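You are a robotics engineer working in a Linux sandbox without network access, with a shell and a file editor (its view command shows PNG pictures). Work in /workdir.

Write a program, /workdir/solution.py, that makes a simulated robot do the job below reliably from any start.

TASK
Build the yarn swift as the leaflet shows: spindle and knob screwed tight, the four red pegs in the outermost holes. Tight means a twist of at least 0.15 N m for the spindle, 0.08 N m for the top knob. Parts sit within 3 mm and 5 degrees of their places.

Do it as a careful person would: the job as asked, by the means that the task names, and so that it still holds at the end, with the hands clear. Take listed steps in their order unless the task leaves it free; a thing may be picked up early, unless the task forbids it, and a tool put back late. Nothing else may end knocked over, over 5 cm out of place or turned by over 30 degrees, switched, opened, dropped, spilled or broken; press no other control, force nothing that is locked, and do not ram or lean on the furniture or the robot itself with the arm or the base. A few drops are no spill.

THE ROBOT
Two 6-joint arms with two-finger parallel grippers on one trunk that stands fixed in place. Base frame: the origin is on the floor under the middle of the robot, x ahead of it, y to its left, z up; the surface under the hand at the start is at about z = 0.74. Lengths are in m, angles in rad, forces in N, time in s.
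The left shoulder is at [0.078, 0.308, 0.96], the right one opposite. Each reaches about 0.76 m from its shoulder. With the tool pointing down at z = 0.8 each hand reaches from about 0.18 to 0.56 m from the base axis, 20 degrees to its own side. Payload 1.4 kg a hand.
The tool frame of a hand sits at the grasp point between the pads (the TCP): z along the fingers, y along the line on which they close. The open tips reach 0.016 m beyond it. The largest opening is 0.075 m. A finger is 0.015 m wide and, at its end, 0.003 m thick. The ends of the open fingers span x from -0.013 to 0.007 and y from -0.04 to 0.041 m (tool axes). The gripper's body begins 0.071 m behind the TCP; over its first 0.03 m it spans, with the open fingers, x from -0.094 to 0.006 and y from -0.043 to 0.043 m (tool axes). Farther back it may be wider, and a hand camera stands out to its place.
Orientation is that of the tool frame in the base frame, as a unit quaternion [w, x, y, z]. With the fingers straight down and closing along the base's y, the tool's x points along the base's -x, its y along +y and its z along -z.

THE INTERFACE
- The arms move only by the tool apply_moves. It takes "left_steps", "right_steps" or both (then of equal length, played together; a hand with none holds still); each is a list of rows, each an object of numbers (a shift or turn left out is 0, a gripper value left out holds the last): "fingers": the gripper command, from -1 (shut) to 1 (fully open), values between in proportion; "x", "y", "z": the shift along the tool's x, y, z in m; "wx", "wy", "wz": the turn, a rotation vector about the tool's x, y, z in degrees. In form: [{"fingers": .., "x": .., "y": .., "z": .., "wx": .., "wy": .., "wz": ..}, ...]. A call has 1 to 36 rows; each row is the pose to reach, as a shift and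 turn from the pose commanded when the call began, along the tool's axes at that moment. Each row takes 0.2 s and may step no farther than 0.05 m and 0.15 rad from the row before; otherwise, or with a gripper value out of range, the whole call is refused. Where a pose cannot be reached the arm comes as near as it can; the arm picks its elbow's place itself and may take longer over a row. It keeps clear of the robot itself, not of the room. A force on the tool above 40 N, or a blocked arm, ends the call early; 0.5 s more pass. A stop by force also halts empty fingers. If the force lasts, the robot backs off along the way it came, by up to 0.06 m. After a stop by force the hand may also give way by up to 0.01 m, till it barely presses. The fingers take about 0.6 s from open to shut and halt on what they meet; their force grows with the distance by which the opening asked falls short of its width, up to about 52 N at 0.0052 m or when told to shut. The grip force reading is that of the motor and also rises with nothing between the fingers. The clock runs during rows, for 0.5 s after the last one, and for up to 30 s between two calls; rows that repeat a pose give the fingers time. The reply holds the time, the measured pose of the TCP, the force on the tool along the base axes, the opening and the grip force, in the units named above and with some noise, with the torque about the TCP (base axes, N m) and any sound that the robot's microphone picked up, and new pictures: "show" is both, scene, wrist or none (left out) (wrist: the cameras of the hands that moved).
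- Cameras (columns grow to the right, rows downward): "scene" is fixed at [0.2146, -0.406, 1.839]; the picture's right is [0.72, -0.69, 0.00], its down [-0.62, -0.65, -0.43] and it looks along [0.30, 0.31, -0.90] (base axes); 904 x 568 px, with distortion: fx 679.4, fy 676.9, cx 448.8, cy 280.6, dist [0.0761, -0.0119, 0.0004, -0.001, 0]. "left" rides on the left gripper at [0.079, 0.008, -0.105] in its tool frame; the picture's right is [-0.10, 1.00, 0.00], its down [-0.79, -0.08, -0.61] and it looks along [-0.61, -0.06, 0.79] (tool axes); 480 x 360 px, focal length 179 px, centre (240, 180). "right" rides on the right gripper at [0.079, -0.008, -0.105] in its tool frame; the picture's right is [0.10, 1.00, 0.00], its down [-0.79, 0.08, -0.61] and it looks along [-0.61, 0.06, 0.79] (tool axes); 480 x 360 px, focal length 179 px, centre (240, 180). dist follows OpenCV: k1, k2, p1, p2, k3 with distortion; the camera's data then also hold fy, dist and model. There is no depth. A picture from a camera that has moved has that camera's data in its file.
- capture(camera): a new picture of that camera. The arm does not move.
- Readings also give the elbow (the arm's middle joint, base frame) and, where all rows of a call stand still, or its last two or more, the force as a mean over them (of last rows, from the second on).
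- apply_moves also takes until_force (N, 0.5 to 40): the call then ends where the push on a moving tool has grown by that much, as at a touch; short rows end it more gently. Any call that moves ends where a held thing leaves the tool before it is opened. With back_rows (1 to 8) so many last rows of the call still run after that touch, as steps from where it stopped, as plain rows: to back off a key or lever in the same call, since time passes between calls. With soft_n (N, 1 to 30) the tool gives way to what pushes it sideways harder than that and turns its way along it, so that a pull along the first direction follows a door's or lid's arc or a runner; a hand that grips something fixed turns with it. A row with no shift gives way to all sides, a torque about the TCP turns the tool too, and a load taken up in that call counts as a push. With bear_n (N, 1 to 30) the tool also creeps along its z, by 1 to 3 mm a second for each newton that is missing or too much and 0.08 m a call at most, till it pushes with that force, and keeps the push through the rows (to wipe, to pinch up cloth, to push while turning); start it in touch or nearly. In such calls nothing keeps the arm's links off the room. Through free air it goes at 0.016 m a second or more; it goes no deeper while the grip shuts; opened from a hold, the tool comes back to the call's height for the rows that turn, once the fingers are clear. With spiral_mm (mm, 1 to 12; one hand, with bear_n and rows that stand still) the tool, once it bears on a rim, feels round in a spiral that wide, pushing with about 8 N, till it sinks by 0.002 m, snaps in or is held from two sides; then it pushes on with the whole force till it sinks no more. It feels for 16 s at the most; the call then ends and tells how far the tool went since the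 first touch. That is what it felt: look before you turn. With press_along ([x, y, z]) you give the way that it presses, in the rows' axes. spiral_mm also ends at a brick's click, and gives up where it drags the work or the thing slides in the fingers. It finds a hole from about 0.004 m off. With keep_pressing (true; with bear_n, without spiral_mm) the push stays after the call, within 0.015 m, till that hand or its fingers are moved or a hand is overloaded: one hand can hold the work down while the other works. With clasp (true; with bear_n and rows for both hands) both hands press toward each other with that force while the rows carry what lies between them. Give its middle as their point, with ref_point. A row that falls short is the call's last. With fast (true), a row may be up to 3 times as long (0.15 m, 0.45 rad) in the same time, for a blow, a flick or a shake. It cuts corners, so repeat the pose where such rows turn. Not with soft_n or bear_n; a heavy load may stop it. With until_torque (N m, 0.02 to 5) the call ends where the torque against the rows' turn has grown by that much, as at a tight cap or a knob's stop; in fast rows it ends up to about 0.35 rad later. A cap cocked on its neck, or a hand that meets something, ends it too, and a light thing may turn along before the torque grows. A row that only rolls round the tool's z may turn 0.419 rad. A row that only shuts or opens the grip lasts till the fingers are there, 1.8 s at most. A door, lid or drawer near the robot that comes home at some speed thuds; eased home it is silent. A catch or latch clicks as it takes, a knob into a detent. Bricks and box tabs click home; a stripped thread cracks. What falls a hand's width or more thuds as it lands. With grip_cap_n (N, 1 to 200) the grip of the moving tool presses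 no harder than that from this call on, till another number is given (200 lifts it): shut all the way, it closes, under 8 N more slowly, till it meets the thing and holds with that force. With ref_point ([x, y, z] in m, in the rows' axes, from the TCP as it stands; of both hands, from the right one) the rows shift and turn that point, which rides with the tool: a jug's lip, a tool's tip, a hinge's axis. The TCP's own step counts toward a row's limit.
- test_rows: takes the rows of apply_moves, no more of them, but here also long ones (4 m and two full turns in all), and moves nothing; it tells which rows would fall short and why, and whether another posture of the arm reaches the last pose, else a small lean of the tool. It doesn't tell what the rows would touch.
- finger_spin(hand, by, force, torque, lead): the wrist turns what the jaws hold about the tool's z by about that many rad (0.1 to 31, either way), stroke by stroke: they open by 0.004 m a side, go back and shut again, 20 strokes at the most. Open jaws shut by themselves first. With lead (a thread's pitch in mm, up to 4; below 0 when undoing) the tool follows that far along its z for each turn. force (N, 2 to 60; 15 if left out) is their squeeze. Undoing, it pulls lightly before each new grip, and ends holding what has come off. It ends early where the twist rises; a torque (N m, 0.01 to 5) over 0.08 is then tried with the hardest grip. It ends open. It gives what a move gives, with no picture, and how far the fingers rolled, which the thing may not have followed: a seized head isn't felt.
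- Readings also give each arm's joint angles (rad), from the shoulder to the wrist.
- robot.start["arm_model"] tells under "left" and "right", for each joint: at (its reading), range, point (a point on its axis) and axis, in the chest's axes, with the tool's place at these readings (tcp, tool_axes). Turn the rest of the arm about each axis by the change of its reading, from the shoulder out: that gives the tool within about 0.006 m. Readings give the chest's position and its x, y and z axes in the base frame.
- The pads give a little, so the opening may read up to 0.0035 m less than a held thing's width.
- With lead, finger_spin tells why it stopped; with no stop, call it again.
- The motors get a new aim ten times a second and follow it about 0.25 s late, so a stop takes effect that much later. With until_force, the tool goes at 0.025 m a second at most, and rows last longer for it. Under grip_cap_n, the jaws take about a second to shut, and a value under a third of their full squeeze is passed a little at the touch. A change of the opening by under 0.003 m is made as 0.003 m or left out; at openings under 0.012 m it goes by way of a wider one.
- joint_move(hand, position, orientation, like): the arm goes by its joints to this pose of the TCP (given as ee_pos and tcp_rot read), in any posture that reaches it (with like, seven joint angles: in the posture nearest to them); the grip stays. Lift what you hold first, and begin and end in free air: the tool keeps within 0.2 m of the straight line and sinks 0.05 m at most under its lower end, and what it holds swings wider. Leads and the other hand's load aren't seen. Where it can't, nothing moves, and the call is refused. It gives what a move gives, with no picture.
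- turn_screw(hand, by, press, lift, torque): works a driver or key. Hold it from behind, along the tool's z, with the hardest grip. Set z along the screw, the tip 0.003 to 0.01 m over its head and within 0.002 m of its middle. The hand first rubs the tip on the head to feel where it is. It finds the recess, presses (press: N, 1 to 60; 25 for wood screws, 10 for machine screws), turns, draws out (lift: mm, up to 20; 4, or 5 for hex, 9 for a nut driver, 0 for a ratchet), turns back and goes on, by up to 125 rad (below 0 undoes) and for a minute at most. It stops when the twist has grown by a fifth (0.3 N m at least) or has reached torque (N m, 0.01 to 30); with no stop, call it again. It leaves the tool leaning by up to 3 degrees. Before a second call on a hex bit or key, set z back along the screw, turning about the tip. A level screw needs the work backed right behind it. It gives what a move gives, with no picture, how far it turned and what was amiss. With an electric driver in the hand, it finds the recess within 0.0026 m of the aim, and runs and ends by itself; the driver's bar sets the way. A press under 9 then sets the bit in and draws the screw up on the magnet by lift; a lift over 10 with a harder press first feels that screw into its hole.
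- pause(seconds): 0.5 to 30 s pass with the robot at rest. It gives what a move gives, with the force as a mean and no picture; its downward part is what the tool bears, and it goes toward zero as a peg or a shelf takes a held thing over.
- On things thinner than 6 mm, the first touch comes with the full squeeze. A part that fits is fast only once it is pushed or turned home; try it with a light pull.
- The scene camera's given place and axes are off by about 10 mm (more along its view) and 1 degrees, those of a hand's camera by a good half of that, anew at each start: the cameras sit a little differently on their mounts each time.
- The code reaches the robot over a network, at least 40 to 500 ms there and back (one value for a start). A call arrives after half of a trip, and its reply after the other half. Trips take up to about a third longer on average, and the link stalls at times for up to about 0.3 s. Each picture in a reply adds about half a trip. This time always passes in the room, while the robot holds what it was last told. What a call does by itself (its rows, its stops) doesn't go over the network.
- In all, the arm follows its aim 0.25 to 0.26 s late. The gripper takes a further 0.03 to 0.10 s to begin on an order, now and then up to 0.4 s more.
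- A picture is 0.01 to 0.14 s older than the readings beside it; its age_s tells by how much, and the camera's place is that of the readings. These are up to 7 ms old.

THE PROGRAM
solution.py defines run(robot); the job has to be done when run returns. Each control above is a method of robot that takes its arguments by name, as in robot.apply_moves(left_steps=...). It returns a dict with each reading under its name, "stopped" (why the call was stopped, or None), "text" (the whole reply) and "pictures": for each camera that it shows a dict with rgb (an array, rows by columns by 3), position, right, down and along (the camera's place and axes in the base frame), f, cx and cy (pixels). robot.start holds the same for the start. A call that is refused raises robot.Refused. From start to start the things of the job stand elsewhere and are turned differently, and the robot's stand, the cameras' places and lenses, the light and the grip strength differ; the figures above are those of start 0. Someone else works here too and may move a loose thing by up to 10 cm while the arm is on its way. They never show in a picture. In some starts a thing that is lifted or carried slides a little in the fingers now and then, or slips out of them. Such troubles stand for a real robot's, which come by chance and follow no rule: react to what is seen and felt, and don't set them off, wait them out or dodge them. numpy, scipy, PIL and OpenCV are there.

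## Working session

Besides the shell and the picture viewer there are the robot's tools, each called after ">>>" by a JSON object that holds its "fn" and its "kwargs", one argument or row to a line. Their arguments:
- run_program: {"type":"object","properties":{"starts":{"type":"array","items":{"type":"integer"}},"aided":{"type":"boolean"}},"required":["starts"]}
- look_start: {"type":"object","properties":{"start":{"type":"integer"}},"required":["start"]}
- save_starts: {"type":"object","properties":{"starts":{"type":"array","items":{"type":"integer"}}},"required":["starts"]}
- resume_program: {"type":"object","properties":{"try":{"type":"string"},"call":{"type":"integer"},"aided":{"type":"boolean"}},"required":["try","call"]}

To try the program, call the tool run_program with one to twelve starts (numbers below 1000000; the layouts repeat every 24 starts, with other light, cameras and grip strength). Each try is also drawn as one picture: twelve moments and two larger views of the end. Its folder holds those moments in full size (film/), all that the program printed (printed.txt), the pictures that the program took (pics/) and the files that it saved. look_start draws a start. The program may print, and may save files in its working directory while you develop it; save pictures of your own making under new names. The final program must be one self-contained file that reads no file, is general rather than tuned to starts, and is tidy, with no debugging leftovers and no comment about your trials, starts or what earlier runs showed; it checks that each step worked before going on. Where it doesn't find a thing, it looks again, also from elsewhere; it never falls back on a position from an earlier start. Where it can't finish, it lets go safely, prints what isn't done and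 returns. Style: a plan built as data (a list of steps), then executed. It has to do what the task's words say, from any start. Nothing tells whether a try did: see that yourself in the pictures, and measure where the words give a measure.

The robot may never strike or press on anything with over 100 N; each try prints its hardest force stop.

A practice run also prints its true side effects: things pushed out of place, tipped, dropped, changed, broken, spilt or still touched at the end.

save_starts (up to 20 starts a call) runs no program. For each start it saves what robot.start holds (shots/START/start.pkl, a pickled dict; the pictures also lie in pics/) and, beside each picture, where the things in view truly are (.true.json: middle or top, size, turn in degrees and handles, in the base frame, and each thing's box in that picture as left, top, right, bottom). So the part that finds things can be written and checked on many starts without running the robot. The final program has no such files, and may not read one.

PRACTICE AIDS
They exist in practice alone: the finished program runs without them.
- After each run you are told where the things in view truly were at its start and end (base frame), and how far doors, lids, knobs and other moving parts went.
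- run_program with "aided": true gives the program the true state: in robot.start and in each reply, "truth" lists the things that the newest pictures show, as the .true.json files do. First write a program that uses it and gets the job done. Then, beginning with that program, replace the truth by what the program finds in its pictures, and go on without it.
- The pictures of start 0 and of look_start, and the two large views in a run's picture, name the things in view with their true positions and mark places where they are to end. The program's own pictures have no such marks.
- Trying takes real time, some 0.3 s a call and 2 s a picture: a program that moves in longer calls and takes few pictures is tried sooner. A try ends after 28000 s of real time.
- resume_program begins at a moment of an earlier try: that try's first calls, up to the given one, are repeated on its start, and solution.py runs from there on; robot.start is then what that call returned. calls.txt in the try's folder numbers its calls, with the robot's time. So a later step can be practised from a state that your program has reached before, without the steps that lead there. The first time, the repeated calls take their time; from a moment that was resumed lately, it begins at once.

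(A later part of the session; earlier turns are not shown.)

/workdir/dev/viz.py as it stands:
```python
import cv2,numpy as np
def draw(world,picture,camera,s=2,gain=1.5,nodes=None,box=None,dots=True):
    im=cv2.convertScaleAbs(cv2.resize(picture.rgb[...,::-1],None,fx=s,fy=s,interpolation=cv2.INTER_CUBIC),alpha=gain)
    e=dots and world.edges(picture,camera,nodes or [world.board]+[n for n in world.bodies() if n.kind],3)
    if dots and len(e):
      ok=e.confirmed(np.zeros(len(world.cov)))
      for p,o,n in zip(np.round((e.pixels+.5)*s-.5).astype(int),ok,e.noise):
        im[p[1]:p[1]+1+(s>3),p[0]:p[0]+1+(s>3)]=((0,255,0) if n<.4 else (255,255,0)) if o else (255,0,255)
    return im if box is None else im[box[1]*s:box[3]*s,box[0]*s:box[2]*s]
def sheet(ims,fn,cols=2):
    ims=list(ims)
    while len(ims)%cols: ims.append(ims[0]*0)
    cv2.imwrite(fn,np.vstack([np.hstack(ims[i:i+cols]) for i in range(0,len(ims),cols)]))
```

>>> {"fn": "run_program", "kwargs": {
  "starts": [130,131,132,138,139,140,141,142,143,144,145,146],
  "aided": true
}}

```text
start 130: the program ran to its end; ended at 1192 s after 500 calls; force stops 0; side effects: none; picture: runs/054_start130/film.png
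truly, at the start (base frame, m): studded foot middle [0.491, 0.0, 0.763], turned -90.0 degrees; cross foot middle [0.481, -0.335, 0.758], turned 0.0 degrees; wooden collar middle [0.577, -0.099, 0.768], turned -174.0 degrees; bearing ring middle [0.44, -0.422, 0.744], turned -174.0 degrees; lower arm middle [0.284, 0.001, 0.757], turned -90.0 degrees; upper arm middle [0.344, 0.001, 0.757], turned -90.0 degrees; brass washer middle [0.311, -0.269, 0.758], turned -90.0 degrees; skein peg middle [0.567, 0.325, 0.796], turned -90.0 degrees; skein peg middle [0.497, 0.325, 0.796], turned -90.0 degrees; skein peg middle [0.567, 0.27, 0.796], turned -90.0 degrees; skein peg middle [0.497, 0.27, 0.796], turned -90.0 degrees; spindle middle [0.567, 0.19, 0.788], turned -90.0 degrees; top knob middle [0.456, -0.255, 0.757], turned -90.0 degrees; tea towel middle [0.402, 0.501, 0.76], its own corners [[0.445, 0.488, 0.741], [0.481, 0.608, 0.742], [0.404, 0.588, 0.742], [0.287, 0.444, 0.741]], 24% lying open; work board middle [0.436, 0.0, 0.752], turned -90.0 degrees
truly, at the end (base frame, m): studded foot middle [0.419, 0.118, 0.764], turned -94.0 degrees; cross foot middle [0.419, 0.118, 0.758], turned -2.0 degrees; wooden collar middle [0.419, 0.118, 0.788], turned -158.0 degrees; bearing ring middle [0.419, 0.118, 0.812], turned -118.0 degrees; lower arm middle [0.419, 0.118, 0.825], turned -93.0 degrees; upper arm middle [0.42, 0.118, 0.825], turned 176.0 degrees; brass washer middle [0.419, 0.117, 0.836], turned -68.0 degrees; skein peg middle [0.428, 0.308, 0.868], turned -93.0 degrees; skein peg middle [0.609, 0.105, 0.868], turned -114.0 degrees; skein peg middle [0.411, -0.072, 0.868], turned -133.0 degrees; top knob middle [0.419, 0.118, 0.848], turned -51.0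 degrees; tea towel middle [0.402, 0.501, 0.76], its own corners [[0.445, 0.488, 0.741], [0.481, 0.608, 0.742], [0.404, 0.588, 0.742], [0.287, 0.444, 0.741]], 24% lying open
DONE
0@19/70s 1@40/118s 2@61/162s 3@164/473s 4@189/540s 5@208/584s 6@232/661s 7@256/753s 8@266/777s 9@282/826s 10@287/863s 11@306/914s 12@386/1211s 13@394/1229s 14@411/1264s 15@432/1305s 16@452/1344s 17@470/1381s 18@487/1412s 19@497/1426s

start 131: the program ran to its end; ended at 1024 s after 379 calls; force stops 0; side effects: none; picture: runs/054_start131/film.png
truly, at the start (base frame, m): studded foot middle [0.485, 0.05, 0.763], turned -90.0 degrees; cross foot middle [0.475, -0.285, 0.758], turned 0.0 degrees; wooden collar middle [0.567, -0.126, 0.768], turned 117.0 degrees; bearing ring middle [0.541, -0.212, 0.752], turned -2.0 degrees; lower arm middle [0.289, 0.175, 0.757], turned -88.0 degrees; upper arm middle [0.338, 0.05, 0.757], turned -90.0 degrees; brass washer middle [0.305, -0.22, 0.758], turned -90.0 degrees; skein peg middle [0.56, 0.375, 0.796], turned -90.0 degrees; skein peg middle [0.49, 0.375, 0.796], turned -90.0 degrees; skein peg middle [0.56, 0.32, 0.796], turned -90.0 degrees; skein peg middle [0.49, 0.32, 0.796], turned -90.0 degrees; spindle middle [0.56, 0.24, 0.788], turned -90.0 degrees; top knob middle [0.45, -0.205, 0.757], turned -90.0 degrees; tea towel middle [0.402, 0.551, 0.76], its own corners [[0.445, 0.538, 0.741], [0.481, 0.658, 0.742], [0.404, 0.638, 0.742], [0.287, 0.494, 0.741]], 24% lying open; work board middle [0.43, 0.05, 0.752], turned -90.0 degrees
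truly, at the end (base frame, m): studded foot middle [0.431, 0.082, 0.764], turned 119.0 degrees; cross foot middle [0.431, 0.081, 0.758], turned -150.0 degrees; wooden collar middle [0.432, 0.081, 0.788], turned -11.0 degrees; lower arm middle [0.432, 0.082, 0.825], turned 129.0 degrees; upper arm middle [0.432, 0.082, 0.825], turned -141.0 degrees; brass washer middle [0.429, 0.083, 0.839], turned -83.0 degrees; skein peg middle [0.56, 0.375, 0.796], turned -90.0 degrees; skein peg middle [0.49, 0.375, 0.796], turned -90.0 degrees; skein peg middle [0.56, 0.32, 0.796], turned -90.0 degrees; skein peg middle [0.49, 0.32, 0.796], turned -90.0 degrees; top knob middle [0.431, 0.082, 0.85], turned 62.0 degrees; tea towel middle [0.402, 0.551, 0.76], its own corners [[0.445, 0.538, 0.741], [0.481, 0.658, 0.742], [0.404, 0.638, 0.742], [0.287, 0.494, 0.741]], 24% lying open
!! 11 @252 the right arm does not reach far enough in crown>fit>bring>place>sink>gauge>glide>follow [([432, 80, 882], -62.0, 0)]
!! 12 @345 the studded foot is not where it was in screw>sight [([431, 81, 764], 119.0, 0)]
!! 13 @369 the arms cannot be brought in line in slide>steer [([431, 82, 764], 119.0, 0)]
!! 13 @372 the arms cannot be brought in line in slide>steer [([431, 82, 764], 119.0, 0)]
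!! 13 @374 the arms cannot be brought in line in slide>steer [([431, 82, 764], 119.0, 0)]
!! 13 @376 the arms cannot be brought in line in slide>steer [([431, 82, 764], 119.0, 0)]
GAVE UP at slide the swift to where all its holes are in reach
LEFT
0@10/37s 1@28/94s 2@49/143s 3@136/478s 4@159/547s 5@177/598s 6@201/674s 7@221/740s 8@229/760s 9@243/801s 10@245/809s 11@283/921s 12@369/1283s 13@376/1288s

start 132: the program ran to its end; ended at 1040 s after 445 calls; force stops 0; side effects: none; picture: runs/054_start132/film.png
truly, at the start (base frame, m): studded foot middle [0.435, 0.05, 0.763], turned -90.0 degrees; cross foot middle [0.36, -0.28, 0.758], turned -3.0 degrees; wooden collar middle [0.539, -0.093, 0.768], turned -89.0 degrees; bearing ring middle [0.38, -0.388, 0.744], turned -175.0 degrees; lower arm middle [0.228, 0.05, 0.757], turned -90.0 degrees; upper arm middle [0.288, 0.05, 0.757], turned -90.0 degrees; brass washer middle [0.255, -0.22, 0.758], turned -90.0 degrees; skein peg middle [0.51, 0.375, 0.796], turned -90.0 degrees; skein peg middle [0.44, 0.375, 0.796], turned -90.0 degrees; skein peg middle [0.51, 0.32, 0.796], turned -90.0 degrees; skein peg middle [0.44, 0.32, 0.796], turned -90.0 degrees; spindle middle [0.51, 0.24, 0.788], turned -90.0 degrees; top knob middle [0.4, -0.205, 0.757], turned -90.0 degrees; tea towel middle [0.352, 0.551, 0.76], its own corners [[0.395, 0.538, 0.741], [0.431, 0.658, 0.742], [0.354, 0.638, 0.742], [0.237, 0.494, 0.741]], 24% lying open; work board middle [0.38, 0.05, 0.752], turned -90.0 degrees; swift leaflet middle [0.69, -0.283, 0.873], turned -92.0 degrees
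truly, at the end (base frame, m): studded foot middle [0.397, 0.121, 0.764], turned -91.0 degrees; cross foot middle [0.397, 0.121, 0.758], turned 0.0 degrees; wooden collar middle [0.398, 0.121, 0.788], turned -69.0 degrees; lower arm middle [0.397, 0.121, 0.825], turned -90.0 degrees; upper arm middle [0.397, 0.121, 0.825], turned 0.0 degrees; skein peg middle [0.398, 0.312, 0.868], turned -101.0 degrees; skein peg middle [0.207, 0.121, 0.868], turned -150.0 degrees; skein peg middle [0.587, 0.121, 0.868], turned -110.0 degrees; skein peg middle [0.397, -0.068, 0.868], turned -140.0 degrees; top knob middle [0.397, 0.121, 0.848], turned -62.0 degrees; tea towel middle [0.352, 0.551, 0.76], its own corners [[0.395, 0.538, 0.741], [0.431, 0.658, 0.742], [0.354, 0.638, 0.742], [0.237, 0.494, 0.741]], 24% lying open; orange t-shirt middle [0.646, 0.558, 0.773], its own corners (two of the hem, then the upper outer ends) [[0.689, 0.543, 0.741], [0.635, 0.538, 0.741], [0.547, 0.539, 0.741], [0.691, 0.61, 0.741]], the middle of its top edge [0.616, 0.56, 0.797], 19% lying open
!! 7 @212 the lower arm is not where it was in fit>bring>place>sink>sight [([435, 52, 827], -90.0, 6)]
DONE
0@10/39s 1@29/93s 2@52/144s 3@134/405s 4@156/453s 5@179/508s 6@200/574s 7@229/660s 8@237/686s 9@251/721s 10@253/729s 11@273/786s 12@353/1131s 13@361/1153s 14@380/1196s 15@397/1234s 16@414/1267s 17@432/1306s 18@432/1306s 19@442/1317s

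start 138: the program ran to its end; ended at 1365 s after 573 calls; force stops 0; side effects: none; picture: runs/054_start138/film.png
truly, at the start (base frame, m): studded foot middle [0.442, 0.006, 0.763], turned -90.0 degrees; cross foot middle [0.433, -0.329, 0.758], turned 0.0 degrees; wooden collar middle [0.51, -0.18, 0.768], turned 151.0 degrees; bearing ring middle [0.508, -0.259, 0.752], turned -90.0 degrees; lower arm middle [0.235, 0.005, 0.757], turned -90.0 degrees; upper arm middle [0.295, 0.005, 0.757], turned -90.0 degrees; brass washer middle [0.263, -0.265, 0.758], turned -90.0 degrees; skein peg middle [0.516, 0.331, 0.796], turned -90.0 degrees; skein peg middle [0.446, 0.331, 0.796], turned -90.0 degrees; skein peg middle [0.516, 0.276, 0.796], turned -90.0 degrees; skein peg middle [0.446, 0.276, 0.796], turned -90.0 degrees; spindle middle [0.516, 0.196, 0.788], turned -90.0 degrees; top knob middle [0.408, -0.249, 0.757], turned -90.0 degrees; work board middle [0.387, 0.005, 0.752], turned -90.0 degrees; swift leaflet middle [0.69, -0.333, 0.873], turned -88.0 degrees
truly, at the end (base frame, m): studded foot middle [0.398, 0.123, 0.764], turned -92.0 degrees; cross foot middle [0.399, 0.124, 0.758], turned -2.0 degrees; wooden collar middle [0.399, 0.124, 0.788], turned 169.0 degrees; lower arm middle [0.398, 0.124, 0.825], turned -91.0 degrees; upper arm middle [0.398, 0.123, 0.825], turned 0.0 degrees; skein peg middle [0.4, 0.313, 0.868], turned -92.0 degrees; skein peg middle [0.208, 0.124, 0.868], turned -141.0 degrees; skein peg middle [0.588, 0.122, 0.868], turned -111.0 degrees; skein peg middle [0.397, -0.066, 0.868], turned -131.0 degrees; top knob middle [0.398, 0.123, 0.848], turned -55.0 degrees; tea towel middle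 [0.352, 0.501, 0.76], its own corners [[0.395, 0.488, 0.741], [0.431, 0.608, 0.742], [0.354, 0.588, 0.742], [0.237, 0.444, 0.741]], 24% lying open; orange t-shirt middle [0.646, 0.508, 0.773], its own corners (two of the hem, then the upper outer ends) [[0.689, 0.493, 0.741], [0.635, 0.488, 0.741], [0.547, 0.489, 0.741], [0.691, 0.56, 0.741]], the middle of its top edge [0.616, 0.51, 0.797], 19% lying open
DONE
0@10/37s 1@139/545s 2@160/593s 3@256/893s 4@283/955s 5@300/993s 6@316/1022s 7@342/1104s 8@350/1125s 9@363/1152s 10@365/1157s 11@383/1197s 12@466/1459s 13@476/1489s 14@498/1545s 15@518/1597s 16@539/1644s 17@560/1687s 18@560/1687s 19@570/1701s

start 139: the program ran to its end; ended at 1095 s after 482 calls; force stops 0; side effects: none; picture: runs/054_start139/film.png
truly, at the start (base frame, m): studded foot middle [0.441, 0.157, 0.763], turned -91.0 degrees; cross foot middle [0.428, -0.178, 0.758], turned -1.0 degrees; wooden collar middle [0.514, 0.003, 0.768], turned -105.0 degrees; bearing ring middle [0.51, -0.117, 0.752], turned 178.0 degrees; lower arm middle [0.234, 0.159, 0.757], turned -91.0 degrees; upper arm middle [0.294, 0.158, 0.757], turned -91.0 degrees; brass washer middle [0.258, -0.111, 0.758], turned -91.0 degrees; skein peg middle [0.519, 0.481, 0.796], turned -91.0 degrees; skein peg middle [0.449, 0.482, 0.796], turned -91.0 degrees; skein peg middle [0.518, 0.426, 0.796], turned -91.0 degrees; skein peg middle [0.448, 0.427, 0.796], turned -91.0 degrees; spindle middle [0.518, 0.346, 0.788], turned -91.0 degrees; top knob middle [0.404, -0.098, 0.757], turned -91.0 degrees; work board middle [0.386, 0.157, 0.752], turned -91.0 degrees; swift leaflet middle [0.696, -0.102, 0.873], turned -89.0 degrees
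truly, at the end (base frame, m): studded foot middle [0.402, 0.118, 0.764], turned -94.0 degrees; cross foot middle [0.402, 0.119, 0.758], turned -4.0 degrees; wooden collar middle [0.402, 0.118, 0.788], turned -100.0 degrees; lower arm middle [0.402, 0.119, 0.825], turned -94.0 degrees; upper arm middle [0.402, 0.119, 0.825], turned -5.0 degrees; skein peg middle [0.416, 0.308, 0.868], turned -113.0 degrees; skein peg middle [0.213, 0.134, 0.868], turned -163.0 degrees; skein peg middle [0.592, 0.104, 0.868], turned -134.0 degrees; skein peg middle [0.388, -0.071, 0.868], turned -164.0 degrees; top knob middle [0.402, 0.118, 0.848], turned -61.0 degrees; tea towel middle [0.352, 0.651, 0.76], its own corners [[0.395, 0.638, 0.741], [0.431, 0.758, 0.742], [0.354, 0.738, 0.742], [0.237, 0.594, 0.741]], 24% lying open; work board middle [0.386, 0.158, 0.752], turned -91.0 degrees
DONE
0@11/45s 1@34/116s 2@52/155s 3@134/430s 4@164/527s 5@188/594s 6@204/630s 7@220/675s 8@228/701s 9@242/731s 10@246/751s 11@274/844s 12@354/1157s 13@371/1206s 14@389/1243s 15@412/1288s 16@433/1331s 17@451/1372s 18@469/1407s 19@479/1419s

start 140: the program ran to its end; ended at 1173 s after 478 calls; force stops 0; side effects: none; picture: runs/054_start140/film.png
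truly, at the start (base frame, m): studded foot middle [0.491, -0.036, 0.763], turned -91.0 degrees; cross foot middle [0.473, -0.37, 0.758], turned -1.0 degrees; wooden collar middle [0.577, -0.219, 0.768], turned -84.0 degrees; bearing ring middle [0.477, -0.464, 0.744], turned 49.0 degrees; lower arm middle [0.285, -0.03, 0.757], turned -91.0 degrees; upper arm middle [0.345, -0.032, 0.757], turned -91.0 degrees; brass washer middle [0.305, -0.301, 0.758], turned -91.0 degrees; skein peg middle [0.575, 0.287, 0.796], turned -91.0 degrees; skein peg middle [0.505, 0.289, 0.796], turned -91.0 degrees; skein peg middle [0.573, 0.232, 0.796], turned -91.0 degrees; skein peg middle [0.503, 0.234, 0.796], turned -91.0 degrees; spindle middle [0.571, 0.152, 0.788], turned -91.0 degrees; top knob middle [0.45, -0.29, 0.757], turned -91.0 degrees; tea towel middle [0.402, 0.451, 0.76], its own corners [[0.445, 0.438, 0.741], [0.481, 0.558, 0.742], [0.404, 0.538, 0.742], [0.287, 0.394, 0.741]], 24% lying open; work board middle [0.436, -0.034, 0.752], turned -91.0 degrees; swift leaflet middle [0.741, -0.365, 0.873], turned -89.0 degrees
truly, at the end (base frame, m): studded foot middle [0.39, 0.087, 0.764], turned -92.0 degrees; cross foot middle [0.39, 0.087, 0.758], turned -1.0 degrees; wooden collar middle [0.389, 0.086, 0.788], turned -55.0 degrees; lower arm middle [0.389, 0.087, 0.825], turned -91.0 degrees; upper arm middle [0.39, 0.087, 0.825], turned 179.0 degrees; skein peg middle [0.394, 0.277, 0.868], turned -92.0 degrees; skein peg middle [0.2, 0.091, 0.868], turned -141.0 degrees; skein peg middle [0.58, 0.082, 0.868], turned -102.0 degrees; skein peg middle [0.385, -0.103, 0.868], turned -131.0 degrees; top knob middle [0.39, 0.087, 0.848], turned -54.0 degrees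; tea towel middle [0.402, 0.451, 0.76], its own corners [[0.445, 0.438, 0.741], [0.481, 0.558, 0.742], [0.404, 0.538, 0.742], [0.287, 0.394, 0.741]], 24% lying open
DONE
0@19/67s 1@37/117s 2@56/162s 3@145/446s 4@168/492s 5@197/585s 6@216/637s 7@259/818s 8@268/849s 9@282/891s 10@283/893s 11@300/937s 12@379/1221s 13@389/1249s 14@405/1283s 15@423/1321s 16@446/1371s 17@465/1413s 18@465/1413s 19@475/1425s

start 141: the program ran to its end; ended at 1175 s after 458 calls; force stops 0; side effects: none; picture: runs/054_start141/film.png
truly, at the start (base frame, m): studded foot middle [0.537, 0.166, 0.763], turned -92.0 degrees; cross foot middle [0.517, -0.169, 0.758], turned -2.0 degrees; wooden collar middle [0.621, 0.019, 0.768], turned -23.0 degrees; bearing ring middle [0.419, -0.268, 0.744], turned 15.0 degrees; lower arm middle [0.33, 0.172, 0.757], turned -92.0 degrees; upper arm middle [0.39, 0.17, 0.757], turned -92.0 degrees; brass washer middle [0.349, -0.098, 0.758], turned -92.0 degrees; skein peg middle [0.622, 0.488, 0.796], turned -92.0 degrees; skein peg middle [0.552, 0.491, 0.796], turned -92.0 degrees; skein peg middle [0.62, 0.434, 0.796], turned -92.0 degrees; skein peg middle [0.55, 0.436, 0.796], turned -92.0 degrees; spindle middle [0.618, 0.354, 0.788], turned -92.0 degrees; top knob middle [0.494, -0.088, 0.757], turned -92.0 degrees; tea towel middle [0.452, 0.651, 0.76], its own corners [[0.495, 0.638, 0.741], [0.531, 0.758, 0.742], [0.454, 0.738, 0.742], [0.337, 0.594, 0.741]], 24% lying open; work board middle [0.482, 0.168, 0.752], turned -92.0 degrees
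truly, at the end (base frame, m): studded foot middle [0.434, 0.125, 0.764], turned -93.0 degrees; cross foot middle [0.434, 0.125, 0.758], turned 178.0 degrees; wooden collar middle [0.434, 0.126, 0.788], turned -15.0 degrees; lower arm middle [0.434, 0.125, 0.825], turned 87.0 degrees; upper arm middle [0.434, 0.125, 0.825], turned -2.0 degrees; skein peg middle [0.443, 0.315, 0.868], turned -111.0 degrees; skein peg middle [0.244, 0.133, 0.868], turned -149.0 degrees; skein peg middle [0.624, 0.117, 0.868], turned -132.0 degrees; skein peg middle [0.424, -0.065, 0.868], turned -153.0 degrees; top knob middle [0.434, 0.125, 0.848], turned -144.0 degrees; tea towel middle [0.452, 0.651, 0.76], its own corners [[0.495, 0.638, 0.741], [0.531, 0.758, 0.742], [0.454, 0.738, 0.742], [0.337, 0.594, 0.741]], 24% lying open; work board middle [0.482, 0.168, 0.752], turned -92.0 degrees
DONE
0@11/46s 1@43/144s 2@62/191s 3@147/504s 4@167/565s 5@198/645s 6@214/691s 7@237/777s 8@245/800s 9@260/842s 10@264/874s 11@285/951s 12@367/1269s 13@367/1269s 14@385/1308s 15@404/1355s 16@422/1397s 17@445/1452s 18@445/1452s 19@455/1465s

start 142: the program ran to its end; ended at 1228 s after 480 calls; force stops 0; side effects: none; picture: runs/054_start142/film.png
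truly, at the start (base frame, m): studded foot middle [0.487, 0.058, 0.763], turned -91.0 degrees; cross foot middle [0.471, -0.277, 0.758], turned -1.0 degrees; wooden collar middle [0.576, -0.129, 0.768], turned -58.0 degrees; bearing ring middle [0.535, -0.366, 0.744], turned -29.0 degrees; lower arm middle [0.28, 0.062, 0.757], turned -91.0 degrees; upper arm middle [0.34, 0.061, 0.757], turned -91.0 degrees; brass washer middle [0.302, -0.209, 0.758], turned -91.0 degrees; skein peg middle [0.568, 0.382, 0.796], turned -91.0 degrees; skein peg middle [0.498, 0.383, 0.796], turned -91.0 degrees; skein peg middle [0.567, 0.327, 0.796], turned -91.0 degrees; skein peg middle [0.497, 0.328, 0.796], turned -91.0 degrees; spindle middle [0.565, 0.247, 0.788], turned -91.0 degrees; top knob middle [0.447, -0.196, 0.757], turned -91.0 degrees; tea towel middle [0.402, 0.551, 0.76], its own corners [[0.445, 0.538, 0.741], [0.481, 0.658, 0.742], [0.404, 0.638, 0.742], [0.287, 0.494, 0.741]], 24% lying open; work board middle [0.432, 0.059, 0.752], turned -91.0 degrees
truly, at the end (base frame, m): studded foot middle [0.412, 0.123, 0.764], turned -96.0 degrees; cross foot middle [0.412, 0.123, 0.758], turned -5.0 degrees; wooden collar middle [0.412, 0.123, 0.788], turned -32.0 degrees; lower arm middle [0.413, 0.124, 0.825], turned 86.0 degrees; upper arm middle [0.413, 0.124, 0.825], turned -6.0 degrees; skein peg middle [0.427, 0.313, 0.868], turned -108.0 degrees; skein peg middle [0.224, 0.145, 0.868], turned -157.0 degrees; skein peg middle [0.602, 0.103, 0.868], turned -117.0 degrees; skein peg middle [0.398, -0.065, 0.868], turned -145.0 degrees; top knob middle [0.412, 0.123, 0.848], turned -56.0 degrees; tea towel middle [0.402, 0.551, 0.76], its own corners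 [[0.445, 0.538, 0.741], [0.481, 0.658, 0.742], [0.404, 0.638, 0.742], [0.287, 0.494, 0.741]], 24% lying open
!! 11 @258 the knob is not where it was in crown>fit>bring>take>reach>sight [([414, -256, 757], -90.0, 0)]
DONE
0@11/50s 1@31/116s 2@56/176s 3@148/501s 4@168/554s 5@188/615s 6@206/670s 7@228/757s 8@236/785s 9@251/825s 10@256/855s 11@280/928s 12@361/1269s 13@370/1290s 14@391/1335s 15@409/1377s 16@431/1431s 17@458/1487s 18@467/1510s 19@477/1527s

start 143: the program ran to its end; ended at 1142 s after 470 calls; force stops 0; side effects: none; picture: runs/054_start143/film.png
truly, at the start (base frame, m): studded foot middle [0.485, 0.05, 0.763], turned -90.0 degrees; cross foot middle [0.451, -0.286, 0.758], turned 3.0 degrees; wooden collar middle [0.585, -0.207, 0.768], turned -170.0 degrees; bearing ring middle [0.502, -0.365, 0.744], turned -145.0 degrees; lower arm middle [0.278, 0.05, 0.757], turned -90.0 degrees; upper arm middle [0.338, 0.05, 0.757], turned -90.0 degrees; brass washer middle [0.305, -0.22, 0.758], turned -90.0 degrees; skein peg middle [0.56, 0.375, 0.796], turned -90.0 degrees; skein peg middle [0.49, 0.375, 0.796], turned -90.0 degrees; skein peg middle [0.56, 0.32, 0.796], turned -90.0 degrees; skein peg middle [0.49, 0.32, 0.796], turned -90.0 degrees; spindle middle [0.56, 0.24, 0.788], turned -90.0 degrees; top knob middle [0.45, -0.205, 0.757], turned -90.0 degrees; tea towel middle [0.402, 0.551, 0.76], its own corners [[0.445, 0.538, 0.741], [0.481, 0.658, 0.742], [0.404, 0.638, 0.742], [0.287, 0.494, 0.741]], 24% lying open; work board middle [0.43, 0.05, 0.752], turned -90.0 degrees
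truly, at the end (base frame, m): studded foot middle [0.417, 0.12, 0.764], turned -91.0 degrees; cross foot middle [0.416, 0.12, 0.758], turned -1.0 degrees; wooden collar middle [0.417, 0.12, 0.788], turned -141.0 degrees; lower arm middle [0.417, 0.12, 0.825], turned -90.0 degrees; upper arm middle [0.416, 0.12, 0.825], turned 0.0 degrees; skein peg middle [0.416, 0.31, 0.868], turned -101.0 degrees; skein peg middle [0.226, 0.12, 0.868], turned -150.0 degrees; skein peg middle [0.606, 0.119, 0.868], turned -100.0 degrees; skein peg middle [0.417, -0.07, 0.868], turned -140.0 degrees; top knob middle [0.417, 0.12, 0.848], turned -52.0 degrees; tea towel middle [0.402, 0.551, 0.76], its own corners [[0.445, 0.538, 0.741], [0.481, 0.658, 0.742], [0.404, 0.638, 0.742], [0.287, 0.494, 0.741]], 24% lying open
DONE
0@11/51s 1@27/90s 2@46/146s 3@135/439s 4@160/488s 5@199/654s 6@215/689s 7@235/751s 8@246/780s 9@260/818s 10@265/839s 11@283/893s 12@364/1216s 13@373/1236s 14@390/1272s 15@409/1311s 16@428/1348s 17@457/1414s 18@457/1414s 19@467/1428s

start 144: the program ran to its end; ended at 1272 s after 552 calls; force stops 0; side effects: none; picture: runs/054_start144/film.png
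truly, at the start (base frame, m): studded foot middle [0.495, -0.001, 0.763], turned -89.0 degrees; cross foot middle [0.493, -0.336, 0.758], turned 1.0 degrees; wooden collar middle [0.575, -0.199, 0.768], turned -89.0 degrees; bearing ring middle [0.549, -0.259, 0.752], turned 30.0 degrees; lower arm middle [0.288, -0.006, 0.757], turned -89.0 degrees; upper arm middle [0.348, -0.005, 0.757], turned -89.0 degrees; brass washer middle [0.322, -0.276, 0.758], turned -89.0 degrees; skein peg middle [0.562, 0.326, 0.796], turned -89.0 degrees; skein peg middle [0.492, 0.324, 0.796], turned -89.0 degrees; skein peg middle [0.563, 0.271, 0.796], turned -89.0 degrees; skein peg middle [0.493, 0.269, 0.796], turned -89.0 degrees; spindle middle [0.565, 0.191, 0.788], turned -89.0 degrees; top knob middle [0.466, -0.257, 0.757], turned -89.0 degrees; tea towel middle [0.402, 0.501, 0.76], its own corners [[0.445, 0.488, 0.741], [0.481, 0.608, 0.742], [0.404, 0.588, 0.742], [0.287, 0.444, 0.741]], 24% lying open; work board middle [0.44, -0.003, 0.752], turned -89.0 degrees; swift leaflet middle [0.745, -0.34, 0.873], turned -90.0 degrees
truly, at the end (base frame, m): studded foot middle [0.403, 0.112, 0.764], turned -90.0 degrees; cross foot middle [0.404, 0.113, 0.758], turned 0.0 degrees; wooden collar middle [0.404, 0.113, 0.788], turned -73.0 degrees; lower arm middle [0.404, 0.113, 0.825], turned -89.0 degrees; upper arm middle [0.404, 0.113, 0.825], turned 0.0 degrees; skein peg middle [0.562, 0.325, 0.796], turned -89.0 degrees; skein peg middle [0.563, 0.271, 0.796], turned -89.0 degrees; skein peg middle [0.405, -0.077, 0.868], turned -139.0 degrees; top knob middle [0.403, 0.112, 0.848], turned -50.0 degrees; tea towel middle [0.402, 0.501, 0.76], its own corners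 [[0.445, 0.488, 0.741], [0.481, 0.608, 0.742], [0.404, 0.588, 0.742], [0.287, 0.444, 0.741]], 24% lying open
!! 15 @454 the peg 2 is not where it was in peg>fit>bring>place>plunge>poise>sight [([212, 106, 885], -138.0, 1), ([405, -76, 868], -139.0, 0)]
!! 15 @489 the peg 2 is not where it was in peg>bring>place>plunge>sight [([214, 109, 894], -139.0, 7), ([406, -77, 868], -139.0, 0)]
!! 15 @533 the peg 2 is not where it was in peg>bring>place>seated>sight [([233, 16, 53], 88.0, 90), ([405, -77, 868], -139.0, 0)]
!! 15 @548 the peg 2 is not where it was in peg>bring>take>reach>sight [([233, 16, 53], 88.0, 90), ([405, -77, 868], -139.0, 0)]
GAVE UP at put peg 2 into an outermost hole
LEFT
0@14/63s 1@33/116s 2@54/165s 3@156/487s 4@213/710s 5@233/758s 6@266/835s 7@288/910s 8@296/937s 9@309/970s 10@311/976s 11@334/1036s 12@414/1320s 13@422/1338s 14@443/1376s 15@548/1668s

start 145: the program ran to its end; ended at 1052 s after 460 calls; force stops 0; side effects: none; picture: runs/054_start145/film.png
truly, at the start (base frame, m): studded foot middle [0.485, 0.0, 0.763], turned -90.0 degrees; cross foot middle [0.512, -0.352, 0.758], turned -178.0 degrees; wooden collar middle [0.556, -0.158, 0.768], turned -5.0 degrees; bearing ring middle [0.365, -0.437, 0.744], turned -1.0 degrees; lower arm middle [0.278, 0.0, 0.757], turned -90.0 degrees; upper arm middle [0.338, 0.0, 0.757], turned -90.0 degrees; brass washer middle [0.305, -0.27, 0.758], turned -90.0 degrees; skein peg middle [0.56, 0.325, 0.796], turned -90.0 degrees; skein peg middle [0.49, 0.325, 0.796], turned -90.0 degrees; skein peg middle [0.56, 0.27, 0.796], turned -90.0 degrees; skein peg middle [0.49, 0.27, 0.796], turned -90.0 degrees; spindle middle [0.56, 0.19, 0.788], turned -90.0 degrees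; top knob middle [0.45, -0.255, 0.757], turned -90.0 degrees; tea towel middle [0.402, 0.501, 0.76], its own corners [[0.445, 0.488, 0.741], [0.481, 0.608, 0.742], [0.404, 0.588, 0.742], [0.287, 0.444, 0.741]], 24% lying open; work board middle [0.43, 0.0, 0.752], turned -90.0 degrees
truly, at the end (base frame, m): studded foot middle [0.418, 0.12, 0.764], turned -93.0 degrees; cross foot middle [0.417, 0.12, 0.758], turned 178.0 degrees; wooden collar middle [0.418, 0.12, 0.788], turned 13.0 degrees; lower arm middle [0.418, 0.121, 0.825], turned -92.0 degrees; upper arm middle [0.418, 0.121, 0.825], turned 176.0 degrees; skein peg middle [0.426, 0.311, 0.868], turned -93.0 degrees; skein peg middle [0.607, 0.107, 0.868], turned -84.0 degrees; skein peg middle [0.41, -0.069, 0.868], turned -142.0 degrees; top knob middle [0.418, 0.12, 0.848], turned -54.0 degrees; tea towel middle [0.402, 0.501, 0.76], its own corners [[0.445, 0.488, 0.741], [0.481, 0.608, 0.742], [0.404, 0.588, 0.742], [0.287, 0.444, 0.741]], 24% lying open
!! 5 @161 the ring is not where it was in fit>bring>take>reach>sight [([320, -420, 744], -1.0, 0)]
DONE
0@10/40s 1@26/80s 2@47/129s 3@138/402s 4@160/444s 5@184/494s 6@199/540s 7@213/581s 8@222/614s 9@236/647s 10@238/654s 11@257/707s 12@340/1059s 13@350/1084s 14@372/1137s 15@390/1179s 16@411/1227s 17@430/1264s 18@447/1297s 19@457/1310s

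start 146: the program ran to its end; ended at 1102 s after 452 calls; force stops 0; side effects: none; picture: runs/054_start146/film.png
truly, at the start (base frame, m): studded foot middle [0.485, 0.05, 0.763], turned -90.0 degrees; cross foot middle [0.475, -0.285, 0.758], turned 0.0 degrees; wooden collar middle [0.588, -0.089, 0.768], turned 11.0 degrees; bearing ring middle [0.453, -0.37, 0.744], turned -128.0 degrees; lower arm middle [0.278, 0.05, 0.757], turned -90.0 degrees; upper arm middle [0.338, 0.05, 0.757], turned -90.0 degrees; brass washer middle [0.305, -0.22, 0.758], turned -90.0 degrees; skein peg middle [0.56, 0.375, 0.796], turned -90.0 degrees; skein peg middle [0.49, 0.375, 0.796], turned -90.0 degrees; skein peg middle [0.56, 0.32, 0.796], turned -90.0 degrees; skein peg middle [0.49, 0.32, 0.796], turned -90.0 degrees; spindle middle [0.56, 0.24, 0.788], turned -90.0 degrees; top knob middle [0.45, -0.205, 0.757], turned -90.0 degrees; tea towel middle [0.402, 0.551, 0.76], its own corners [[0.445, 0.538, 0.741], [0.481, 0.658, 0.742], [0.404, 0.638, 0.742], [0.287, 0.494, 0.741]], 24% lying open; work board middle [0.43, 0.05, 0.752], turned -90.0 degrees; swift leaflet middle [0.741, -0.279, 0.873], turned -89.0 degrees
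truly, at the end (base frame, m): studded foot middle [0.409, 0.119, 0.764], turned -93.0 degrees; cross foot middle [0.408, 0.119, 0.758], turned -2.0 degrees; wooden collar middle [0.409, 0.119, 0.788], turned 27.0 degrees; lower arm middle [0.409, 0.119, 0.825], turned -92.0 degrees; upper arm middle [0.409, 0.119, 0.825], turned -4.0 degrees; skein peg middle [0.416, 0.308, 0.868], turned -102.0 degrees; skein peg middle [0.219, 0.133, 0.868], turned -156.0 degrees; skein peg middle [0.598, 0.105, 0.868], turned -115.0 degrees; skein peg middle [0.401, -0.072, 0.868], turned -141.0 degrees; top knob middle [0.409, 0.119, 0.848], turned -53.0 degrees; tea towel middle [0.402, 0.551, 0.76], its own corners [[0.445, 0.538, 0.741], [0.481, 0.658, 0.742], [0.404, 0.638, 0.742], [0.287, 0.494, 0.741]], 24% lying open
DONE
0@11/41s 1@26/79s 2@46/133s 3@129/439s 4@152/492s 5@174/560s 6@193/616s 7@213/674s 8@221/705s 9@236/757s 10@238/769s 11@257/827s 12@338/1151s 13@346/1173s 14@368/1227s 15@386/1272s 16@403/1305s 17@422/1345s 18@439/1382s 19@449/1395s
```

```bash
cd /workdir && awk '/^== 9 /,/^== 13 /' runs/054_start131/trace.txt | cut -c1-900 | head -90
```

```text
== 9 put the washer on @229 t=760
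  carry right 1.2 False;   look[231] 0.81 washer 58 0.98
   look[232] 0.81 washer 52 0.88
   look[233] 0.78 washer 53 0.70
   look[236] 0.77 washer 45 0.58 err[-1, 0, 0]t2/3
   look[237] 0.81 studded foot 558 0.79 washer 45 0.78 err[-1, -1, 0]t2/3
   look[238] 0.78 studded foot 554 0.78 washer 45 0.60 err[-1, -1, 1]t1/0
  D;  STRAYED washer;   look[240] 0.82 studded foot 574 0.83 washer 39 0.77 err[0, 0, 0]t2/4
  3.0(-0.4,2.2);   look[243] 0.78 studded foot 599 0.76 washer 52 0.60
  left [-0.9, 0.9, 2.7, -71.6, -114.5, -4.1] 52 0.6;
   truth [([429, 84, 839], -91.0, 14)] foot [([430, 82, 764], -93.0, 0)] studd [0, 0, -1] washe [1, -2, -1]

== 10 see that the washer lies flat @243 t=801
   look[245] 0.84 studded foot 620 0.79 washer 76 0.99
  left [0.7, 0.2, -0.8, -96.1, -60.9, -2.9] 76 0.99;
   truth [([429, 84, 839], -91.0, 14)] foot [([430, 82, 764], -93.0, 0)] studd [0, 0, -1] washe [1, -2, -4]

== 11 set the knob on the spindle @245 t=809
  carry right 1.19 False;   look[247] 0.78 knob 67 0.90
   look[248] 0.82 knob 77 0.91
   look[249] 0.72 knob 89 0.76
   look[251] 0.80 knob 60 0.93 err[0, 0, 0]t0/0
   look[252] 0.74 studded foot 576 0.73 knob 63 0.57 err[0, 1, -1]t0/0
  RECONSIDERED knob [0.1, 0.1, -0.3, 76.9, -208.4, 0.0] 20.999999999999986 80.0;   look[252] 0.76 knob 60 0.62 err[-1, -1, -1]t0/12
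!! 11 @252 the right arm does not reach far enough in crown>fit>bring>place>sink>gauge>glide>follow [([432, 80, 882], -62.0, 0)]

== 11 set the knob on the spindle @252 t=835
  carry right 1.22 [-100.0, -60.0];  STRAYED knob;   look[255] 0.94 knob 58 0.91 err[0, 1, -2]t12/10
   look[256] 0.91 knob 62 0.94 err[0, 2, -1]t3/1
   look[257] 0.89 knob 62 0.85 err[-1, 2, -1]t3/0
  D;   look[259] 0.91 knob 62 0.85 err[-1, 2, -1]t3/0
  0.4(1.2,-0.1);  carry left 0.64 False;   look[264] 0.94 knob 61 0.77
   look[265] 0.82 knob 75 0.79
   look[266] 0.88 knob 90 0.90
   look[269] 0.87 knob 66 0.83 err[-1, -3, -2]t0/2
   look[270] 0.78 studded foot 594 0.71 knob 66 0.71 err[1, -2, -2]t0/1
  G11.5;  G7.0;  G7.0;  REGAUGED;  STRAYED knob;   look[275] 0.83 studded foot 548 0.78 knob 65 0.74 err[0, -1, 0]t1/6
  gauged [6.7, -1.1, 10.1, 88.1, -65.8, 2.9];   look[277] 0.77 studded foot 562 0.72 knob 66 0.61 err[0, -2, 0]t5/0
   look[278] 0.75 studded foot 556 0.71 knob 66 0.53 err[0, -2, 0]t5/0
  D;   look[280] 0.76 studded foot 546 0.72 knob 66 0.53 err[0, -2, 0]t5/0
  5.7(0.2,-0.8);   look[283] 0.81 studded foot 540 0.74 knob 72 0.83
  left [-1.2, -1.2, 4.2, -9.4, 4.1, 0.0] 72 0.83;
   truth [([430, 82, 854], -2.0, 0)] foot [([430, 82, 764], -93.0, 0)] studd [0, 0, -1] knob [0, 0, -2]

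== 12 screw the knob tight @283 t=921
   look[284] 0.82 knob 57 0.56
   look[285] 0.81 knob 72 0.72
   look[286] 0.81 knob 90 0.76
  196:0.02;  392:0.01;  588:0.08;  784:0.13;   look[307] 0.75 studded foot 602 0.72 knob 87 0.72
  980:0.06;  1176:0.12;  1372:0.14;  1568:0.16;   look[328] 0.71 studded foot 582 0.67 knob 89 0.63
  1764:0.17;  1960:0.13;  2093:0.14;  2100:0.28;   look[345] 0.15 studded foot 638 0.09 knob 92 0.48
!! 12 @345 the studded foot is not where it was in screw>sight [([431, 81, 764], 119.0, 0)]

== 12 screw the knob tight @345 t=1219
   look[349] 0.91
  found lower arm board [1.9, 31.2, 0.0];   look[350] 0.31
   look[351] 0.28
   look[352] 0.51
   look[354] 0.43
   look[356] 0.47
  found studded foot board [0.6, 30.6, 0.0];   look[357] 0.53 knob 60 0.92
   look[358] 0.47 knob 75 0.73
   look[359] 0.43 knob 88 0.78
  2107:0.29;   look[366] 0.35 studded foot 372 0.44 knob 89 0.74
   look[369] 0.47 studded foot 391 0.40 knob 67 0.96
  left [-0.5, -0.3, -1.3, -15.7, -3.0, -0.0] 67 0.96;
   truth [([431, 82, 850], 62.0, 0)] foot [([431, 82, 764], 119.0, 0)] studd [0, -4, -1] knob [0, -4, -3]

== 13 slide the swift to where all its holes are in reach @369 t=1283
```

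```bash
cd /workdir && awk '/^== 14 /,0' runs/054_start144/trace.txt | cut -c1-500 | head -120; cat dev/zoom.py dev/show.py
```

```text
== 14 put peg 1 into an outermost hole @422 t=1338
  carry left 1.38 False;   look[423] 0.95 peg 1 81 0.85
   look[424] 0.97 peg 1 91 0.87
   look[425] 0.88 peg 1 104 0.86
   look[427] 0.94 peg 1 90 0.86 err[2, -1, 1]t0/1
   look[428] 0.94 lower arm 132 0.98 peg 1 93 0.87 err[-1, -1, 1]t0/1
   look[429] 0.86 lower arm 211 0.83 peg 1 55 0.96 err[-1, -1, 1]t0/1
   look[430] 0.95 lower arm 131 1.00 peg 1 96 0.90 err[-1, 0, 1]t0/1
  witness [1.9, 2.3, 37.4, -1.8, -14.7, -0.0];   look[431] 0.90 lower arm 141 0.98 peg 1 97 0.69 err[-1, -1, 1]t1/0
  (-0.1,-0.9,16.6);  (-0.7,0.8,16.2);  (0.5,-1.2,16.5);  (1.1,1.4,17.9);  (0.7,-1.0,19.9);  (-0.1,1.1,13.3);  plunge -1.4 -0.7N;  plunge -9.1 2.4N;   look[443] 0.97 lower arm 211 0.98 peg 1 101 0.95
  left [0.4, 0.8, 1.0, 8.7, -18.2, 0.1] 101 0.95;
   truth [([405, -76, 868], -139.0, 0)] foot [([403, 112, 764], -90.0, 0)] studd [1, 0, 0] peg 1 [0, -1, 0]

== 15 put peg 2 into an outermost hole @443 t=1376
  carry left 0.52 False;   look[445] 0.89 peg 2 63 0.81
   look[446] 0.93 peg 2 81 0.72
   look[447] 0.93 peg 2 98 0.84
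   look[450] 0.93 peg 2 58 0.76 err[3, -1, 0]t0/0
   look[451] 0.82 upper arm 163 0.77 peg 2 65 0.65 err[1, 1, 0]t1/1
   look[452] 0.87 upper arm 111 0.86 peg 2 46 0.98 err[1, 1, 2]t1/1
   look[453] 0.84 upper arm 170 0.80 peg 2 62 0.71 err[1, 1, 2]t1/1
  witness [1.3, 0.6, 42.2, -12.9, -18.5, -0.1];   look[454] 0.78 upper arm 166 0.83 peg 2 61 0.38 err[1, 2, 2]t1/1
!! 15 @454 the peg 2 is not where it was in peg>fit>bring>place>plunge>poise>sight [([212, 106, 885], -138.0, 1), ([405, -76, 868], -139.0, 0)]

== 15 put peg 2 into an outermost hole @454 t=1399
   look[458] 0.96 peg 2 59 0.93 err[2, -1, 1]t1/1
   look[459] 0.92 peg 2 57 0.70 err[1, -1, 1]t0/0
  D;  14.8(-2.6,0.0);  D;   look[462] 0.92 peg 2 57 0.74 err[2, -1, 1]t1/1
  14.7(-2.7,-0.2);  P;  6.9(-1.4,0.1);  D;   look[465] 0.93 peg 2 37 0.65 err[2, 0, 1]t1/1
  0.7(-0.8,0.6);   look[469] 0.91
  found peg 2 board [60.0, 325.0, 0.0];  carry left 0.5 False;   look[470] 0.91 peg 2 66 0.85
   look[471] 0.96 peg 2 82 0.85
   look[472] 0.92 peg 2 104 0.76
   look[474] 0.95 peg 2 68 0.85 err[2, -1, 0]t0/1
   look[475] 0.82 upper arm 168 0.80 peg 2 74 0.59 err[2, 1, 0]t1/2
   look[476] 0.88 upper arm 114 0.87 peg 2 46 1.00 err[1, 2, 1]t1/1
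   look[477] 0.81 upper arm 167 0.77 peg 2 73 0.63 err[1, 1, 2]t1/1
  witness [-1.0, 0.1, 39.8, -16.3, 2.2, 0.0];   look[478] 0.79 upper arm 162 0.83 peg 2 71 0.52 err[1, 2, 2]t0/0
  RECONSIDERED peg 2 [6.3, 0.0, -5.4, 0.7, -126.7, -0.0] -4.999999999999989 81.0;   look[478] 0.81 peg 2 80 0.70 err[1, 1, -4]t0/7
   look[479] 0.75 upper arm 181 0.71 peg 2 89 0.57 err[1, 2, -4]t7/0
  (-0.5,-0.1,16.9);  plunge -1.6 2.9N;  plunge -4.5 4.9N;  plunge -5.7 7.2N;   look[484] 0.77 upper arm 182 0.76 peg 2 89 0.49 err[1, 2, -4]t7/0
  (-0.1,0.4,16.2);  plunge -2.2 2.6N;  plunge -5.2 4.9N;  plunge -6.2 5.2N;   look[489] 0.74 upper arm 182 0.76 peg 2 89 0.36 err[1, 2, -3]t7/0
!! 15 @489 the peg 2 is not where it was in peg>bring>place>plunge>sight [([214, 109, 894], -139.0, 7), ([406, -77, 868], -139.0, 0)]

== 15 put peg 2 into an outermost hole @489 t=1475
   look[493] 0.93 peg 2 83 0.70 err[3, -1, -4]t0/7
   look[494] 0.88 peg 2 82 0.56 err[2, -1, -4]t6/0
  D;  9.4(-1.6,-0.9);  D;   look[497] 0.88 peg 2 71 0.54 err[2, -1, -4]t7/0
  10.0(-2.3,0.1);  P;  9.8(1.7,-0.8);  P;  9.7(-0.4,0.7);  R;   look[501] 0.87 peg 2 71 0.55 err[2, 0, -4]t6/1
  9.9(2.1,1.1);  P;  9.0(-0.8,-0.6);  P;  8.9(1.4,0.8);  R;   look[505] 0.89 peg 2 67 0.93 err[1, -2, -2]t6/3
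   look[506] 0.89 peg 2 74 0.58 err[1, -1, -2]t6/4
  witness [-3.4, 0.5, 11.6, 2.3, 65.0, -0.1];  11.6(-3.4,0.4);  P;  10.5(-3.1,1.2);  P;  1.8(0.8,-1.3);  D;   look[510] 0.81 peg 2 69 0.49 err[1, -1, -2]t3/0
  -2.4(0.4,-0.6);   look[515] 0.93
  found peg 2 board [60.0, 325.0, 0.0];  carry left 0.5 False;   look[516] 0.89 peg 2 63 0.71
   look[517] 0.94 peg 2 78 0.74
   look[518] 0.91 peg 2 98 0.82
   look[520] 0.92 peg 2 58 0.74 err[2, -1, 0]t0/0
   look[521] 0.82 upper arm 169 0.78 peg 2 66 0.59 err[1, 2, 1]t1/2
   look[522] 0.87 upper arm 118 0.87 peg 2 46 1.00 err[1, 2, 1]t1/1
   look[523] 0.82 upper arm 168 0.78 peg 2 65 0.58 err[1, 2, 1]t1/2
  witness [1.5, -1.4, 42.4, -11.8, -26.2, -0.2];   look[524] 0.79 upper arm 166 0.82 peg 2 68 0.47 err[0, 2, 1]t1/1
  RECONSIDERED peg 2 [5.7, -0.1, -6.8, -0.8, -69.5, -0.0] -28.000000000000007 49.00000000000001;   look[524] 0.81 peg 2 57 0.65 err[2, 0, -5]t1/4
   look[525] 0.78 upper arm 175 0.73 peg 2 69 0.55 err[2, 0, -5]t5/0
  (0.7,-0.3,17.2);  (0.2,-0.1,17.5);  plunge -2.6 2.5N;  plunge -6.8 4.4N;   look[533] 0.78 upper arm 232 0.59 peg 2 68 0.03
!! 15 @533 the peg 2 is not where it was in peg>bring>place>seated>sight [([233, 16, 53], 88.0, 90), ([405, -77, 868], -139.0, 0)]

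== 15 put peg 2 into an outermost hole @533 t=1625
   look[537] 0.89
   look[538] 0.84
   look[540] 0.90
   look[542] 0.89
   look[543] 0.84
   look[544] 0.87
   look[546] 0.87
  found peg 2 board [108.1, 232.3, 0.0];  carry left 0.8 False;   look[548] 0.84 peg 2 97 0.00
!! 15 @548 the peg 2 is not where it was in peg>bring>take>reach>sight [([233, 16, 53], 88.0, 90), ([405, -77, 868], -139.0, 0)]

   truth [([233, 16, 53], 88.0, 90), ([405, -77, 868], -139.0, 0)] foot [([403, 112, 764], -90.0, 0)] studd [1, 0, -1] peg 2 [-18, -35, 0]
GAVE UP at put peg 2 into an outermost hole
LEFT
0@14/63s 1@33/116s 2@54/165s 3@156/487s 4@213/710s 5@233/758s 6@266/835s 7@288/910s 8@296/937s 9@309/970s 10@311/976s 11@334/1036s 12@414/1320s 13@422/1338s 14@443/1376s 15@548/1668s
"""zoom.py part half scale run:n ... : crops round a part, raw above and with the model below"""
import sys,glob; sys.path.insert(0,'/workdir/dev')
from harness import *
from swift import *
from viz import *
name,h,s=sys.argv[1],int(sys.argv[2]),int(sys.argv[3]);A=[];B=[]
for a in sys.argv[4:]:
    run,n=a.split(':');d=glob.glob(f'/workdir/runs/{run}*')[0]
    W,pic,cam,focus=load(f'{d}/obs/{int(n):04d}.pkl');seen=W.observe(pic,cam,focus)
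    k=next(k for k in W.nodes if k.name==name);c=pic.project(apply(inv(cam.world())@k.world(),k.shape.cloud.mean(0))).astype(int)
    c=np.clip(c,h,pic.size-h);box=[c[0]-h,c[1]-h,c[0]+h,c[1]+h];print(a,W.of(seen,k).count,round(W.of(seen,k).share,2))
    A.append(draw(W,pic,cam,s,2.0,nodes=[W.table],box=box,dots=False).copy());B.append(draw(W,pic,cam,s,2.0,nodes=[k],box=box,dots=True).copy())
sheet(A+B,'/workdir/tmp/w.png',len(A))
"""show.py run n1 n2 ... [-s scale] [-b x0,y0,x1,y1]: replays observations and draws them"""
import sys,glob; sys.path.insert(0,'/workdir/dev')
from harness import *
from swift import *
from viz import *
import argparse
a=argparse.ArgumentParser();a.add_argument('run');a.add_argument('n',nargs='+',type=int);a.add_argument('-s',type=int,default=1);a.add_argument('-b');a.add_argument('-c',type=int,default=3);a.add_argument('-raw',action='store_true');a.add_argument('-pre',action='store_true');a.add_argument('-g',type=float,default=1.5);a=a.parse_args()
d=glob.glob(f'/workdir/runs/{a.run}*')[0];ims=[]
have=sorted(int(f[-8:-4]) for f in glob.glob(d+'/obs/*.pkl'))
for n in a.n:
    n=min(have,key=lambda k:abs(k-n));W,pic,cam,focus=load(f'{d}/obs/{n:04d}.pkl')
    if not a.pre:
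        seen=W.observe(pic,cam,focus);print(n,{k.name:(v.count,round(float(v.share),2)) for k in W.bodies() if k.kind and (v:=W.of(seen,k)).count>25})
    box=a.b and list(map(int,a.b.split(',')))
    im=draw(W,pic,cam,a.s,a.g,nodes=[W.table] if a.raw else [W.board,*W.holders]+[k for k in W.bodies() if k.kind],box=box,dots=not a.raw).copy()
    cv2.putText(im,str(n),(4,16),0,.55,(0,255,255),1);ims.append(im)
sheet(ims,'/workdir/tmp/w.png',min(a.c,len(ims)))
```

```bash
cd /workdir && export OMP_NUM_THREADS=1 OPENBLAS_NUM_THREADS=1 && python3 dev/zoom.py "peg 2" 50 4 054_start144:451 054_start144:454 054_start144:478 054_start144:524
```

```text
054_start144:451 65 0.65
054_start144:454 61 0.38
054_start144:478 80 0.7
054_start144:524 57 0.65
```

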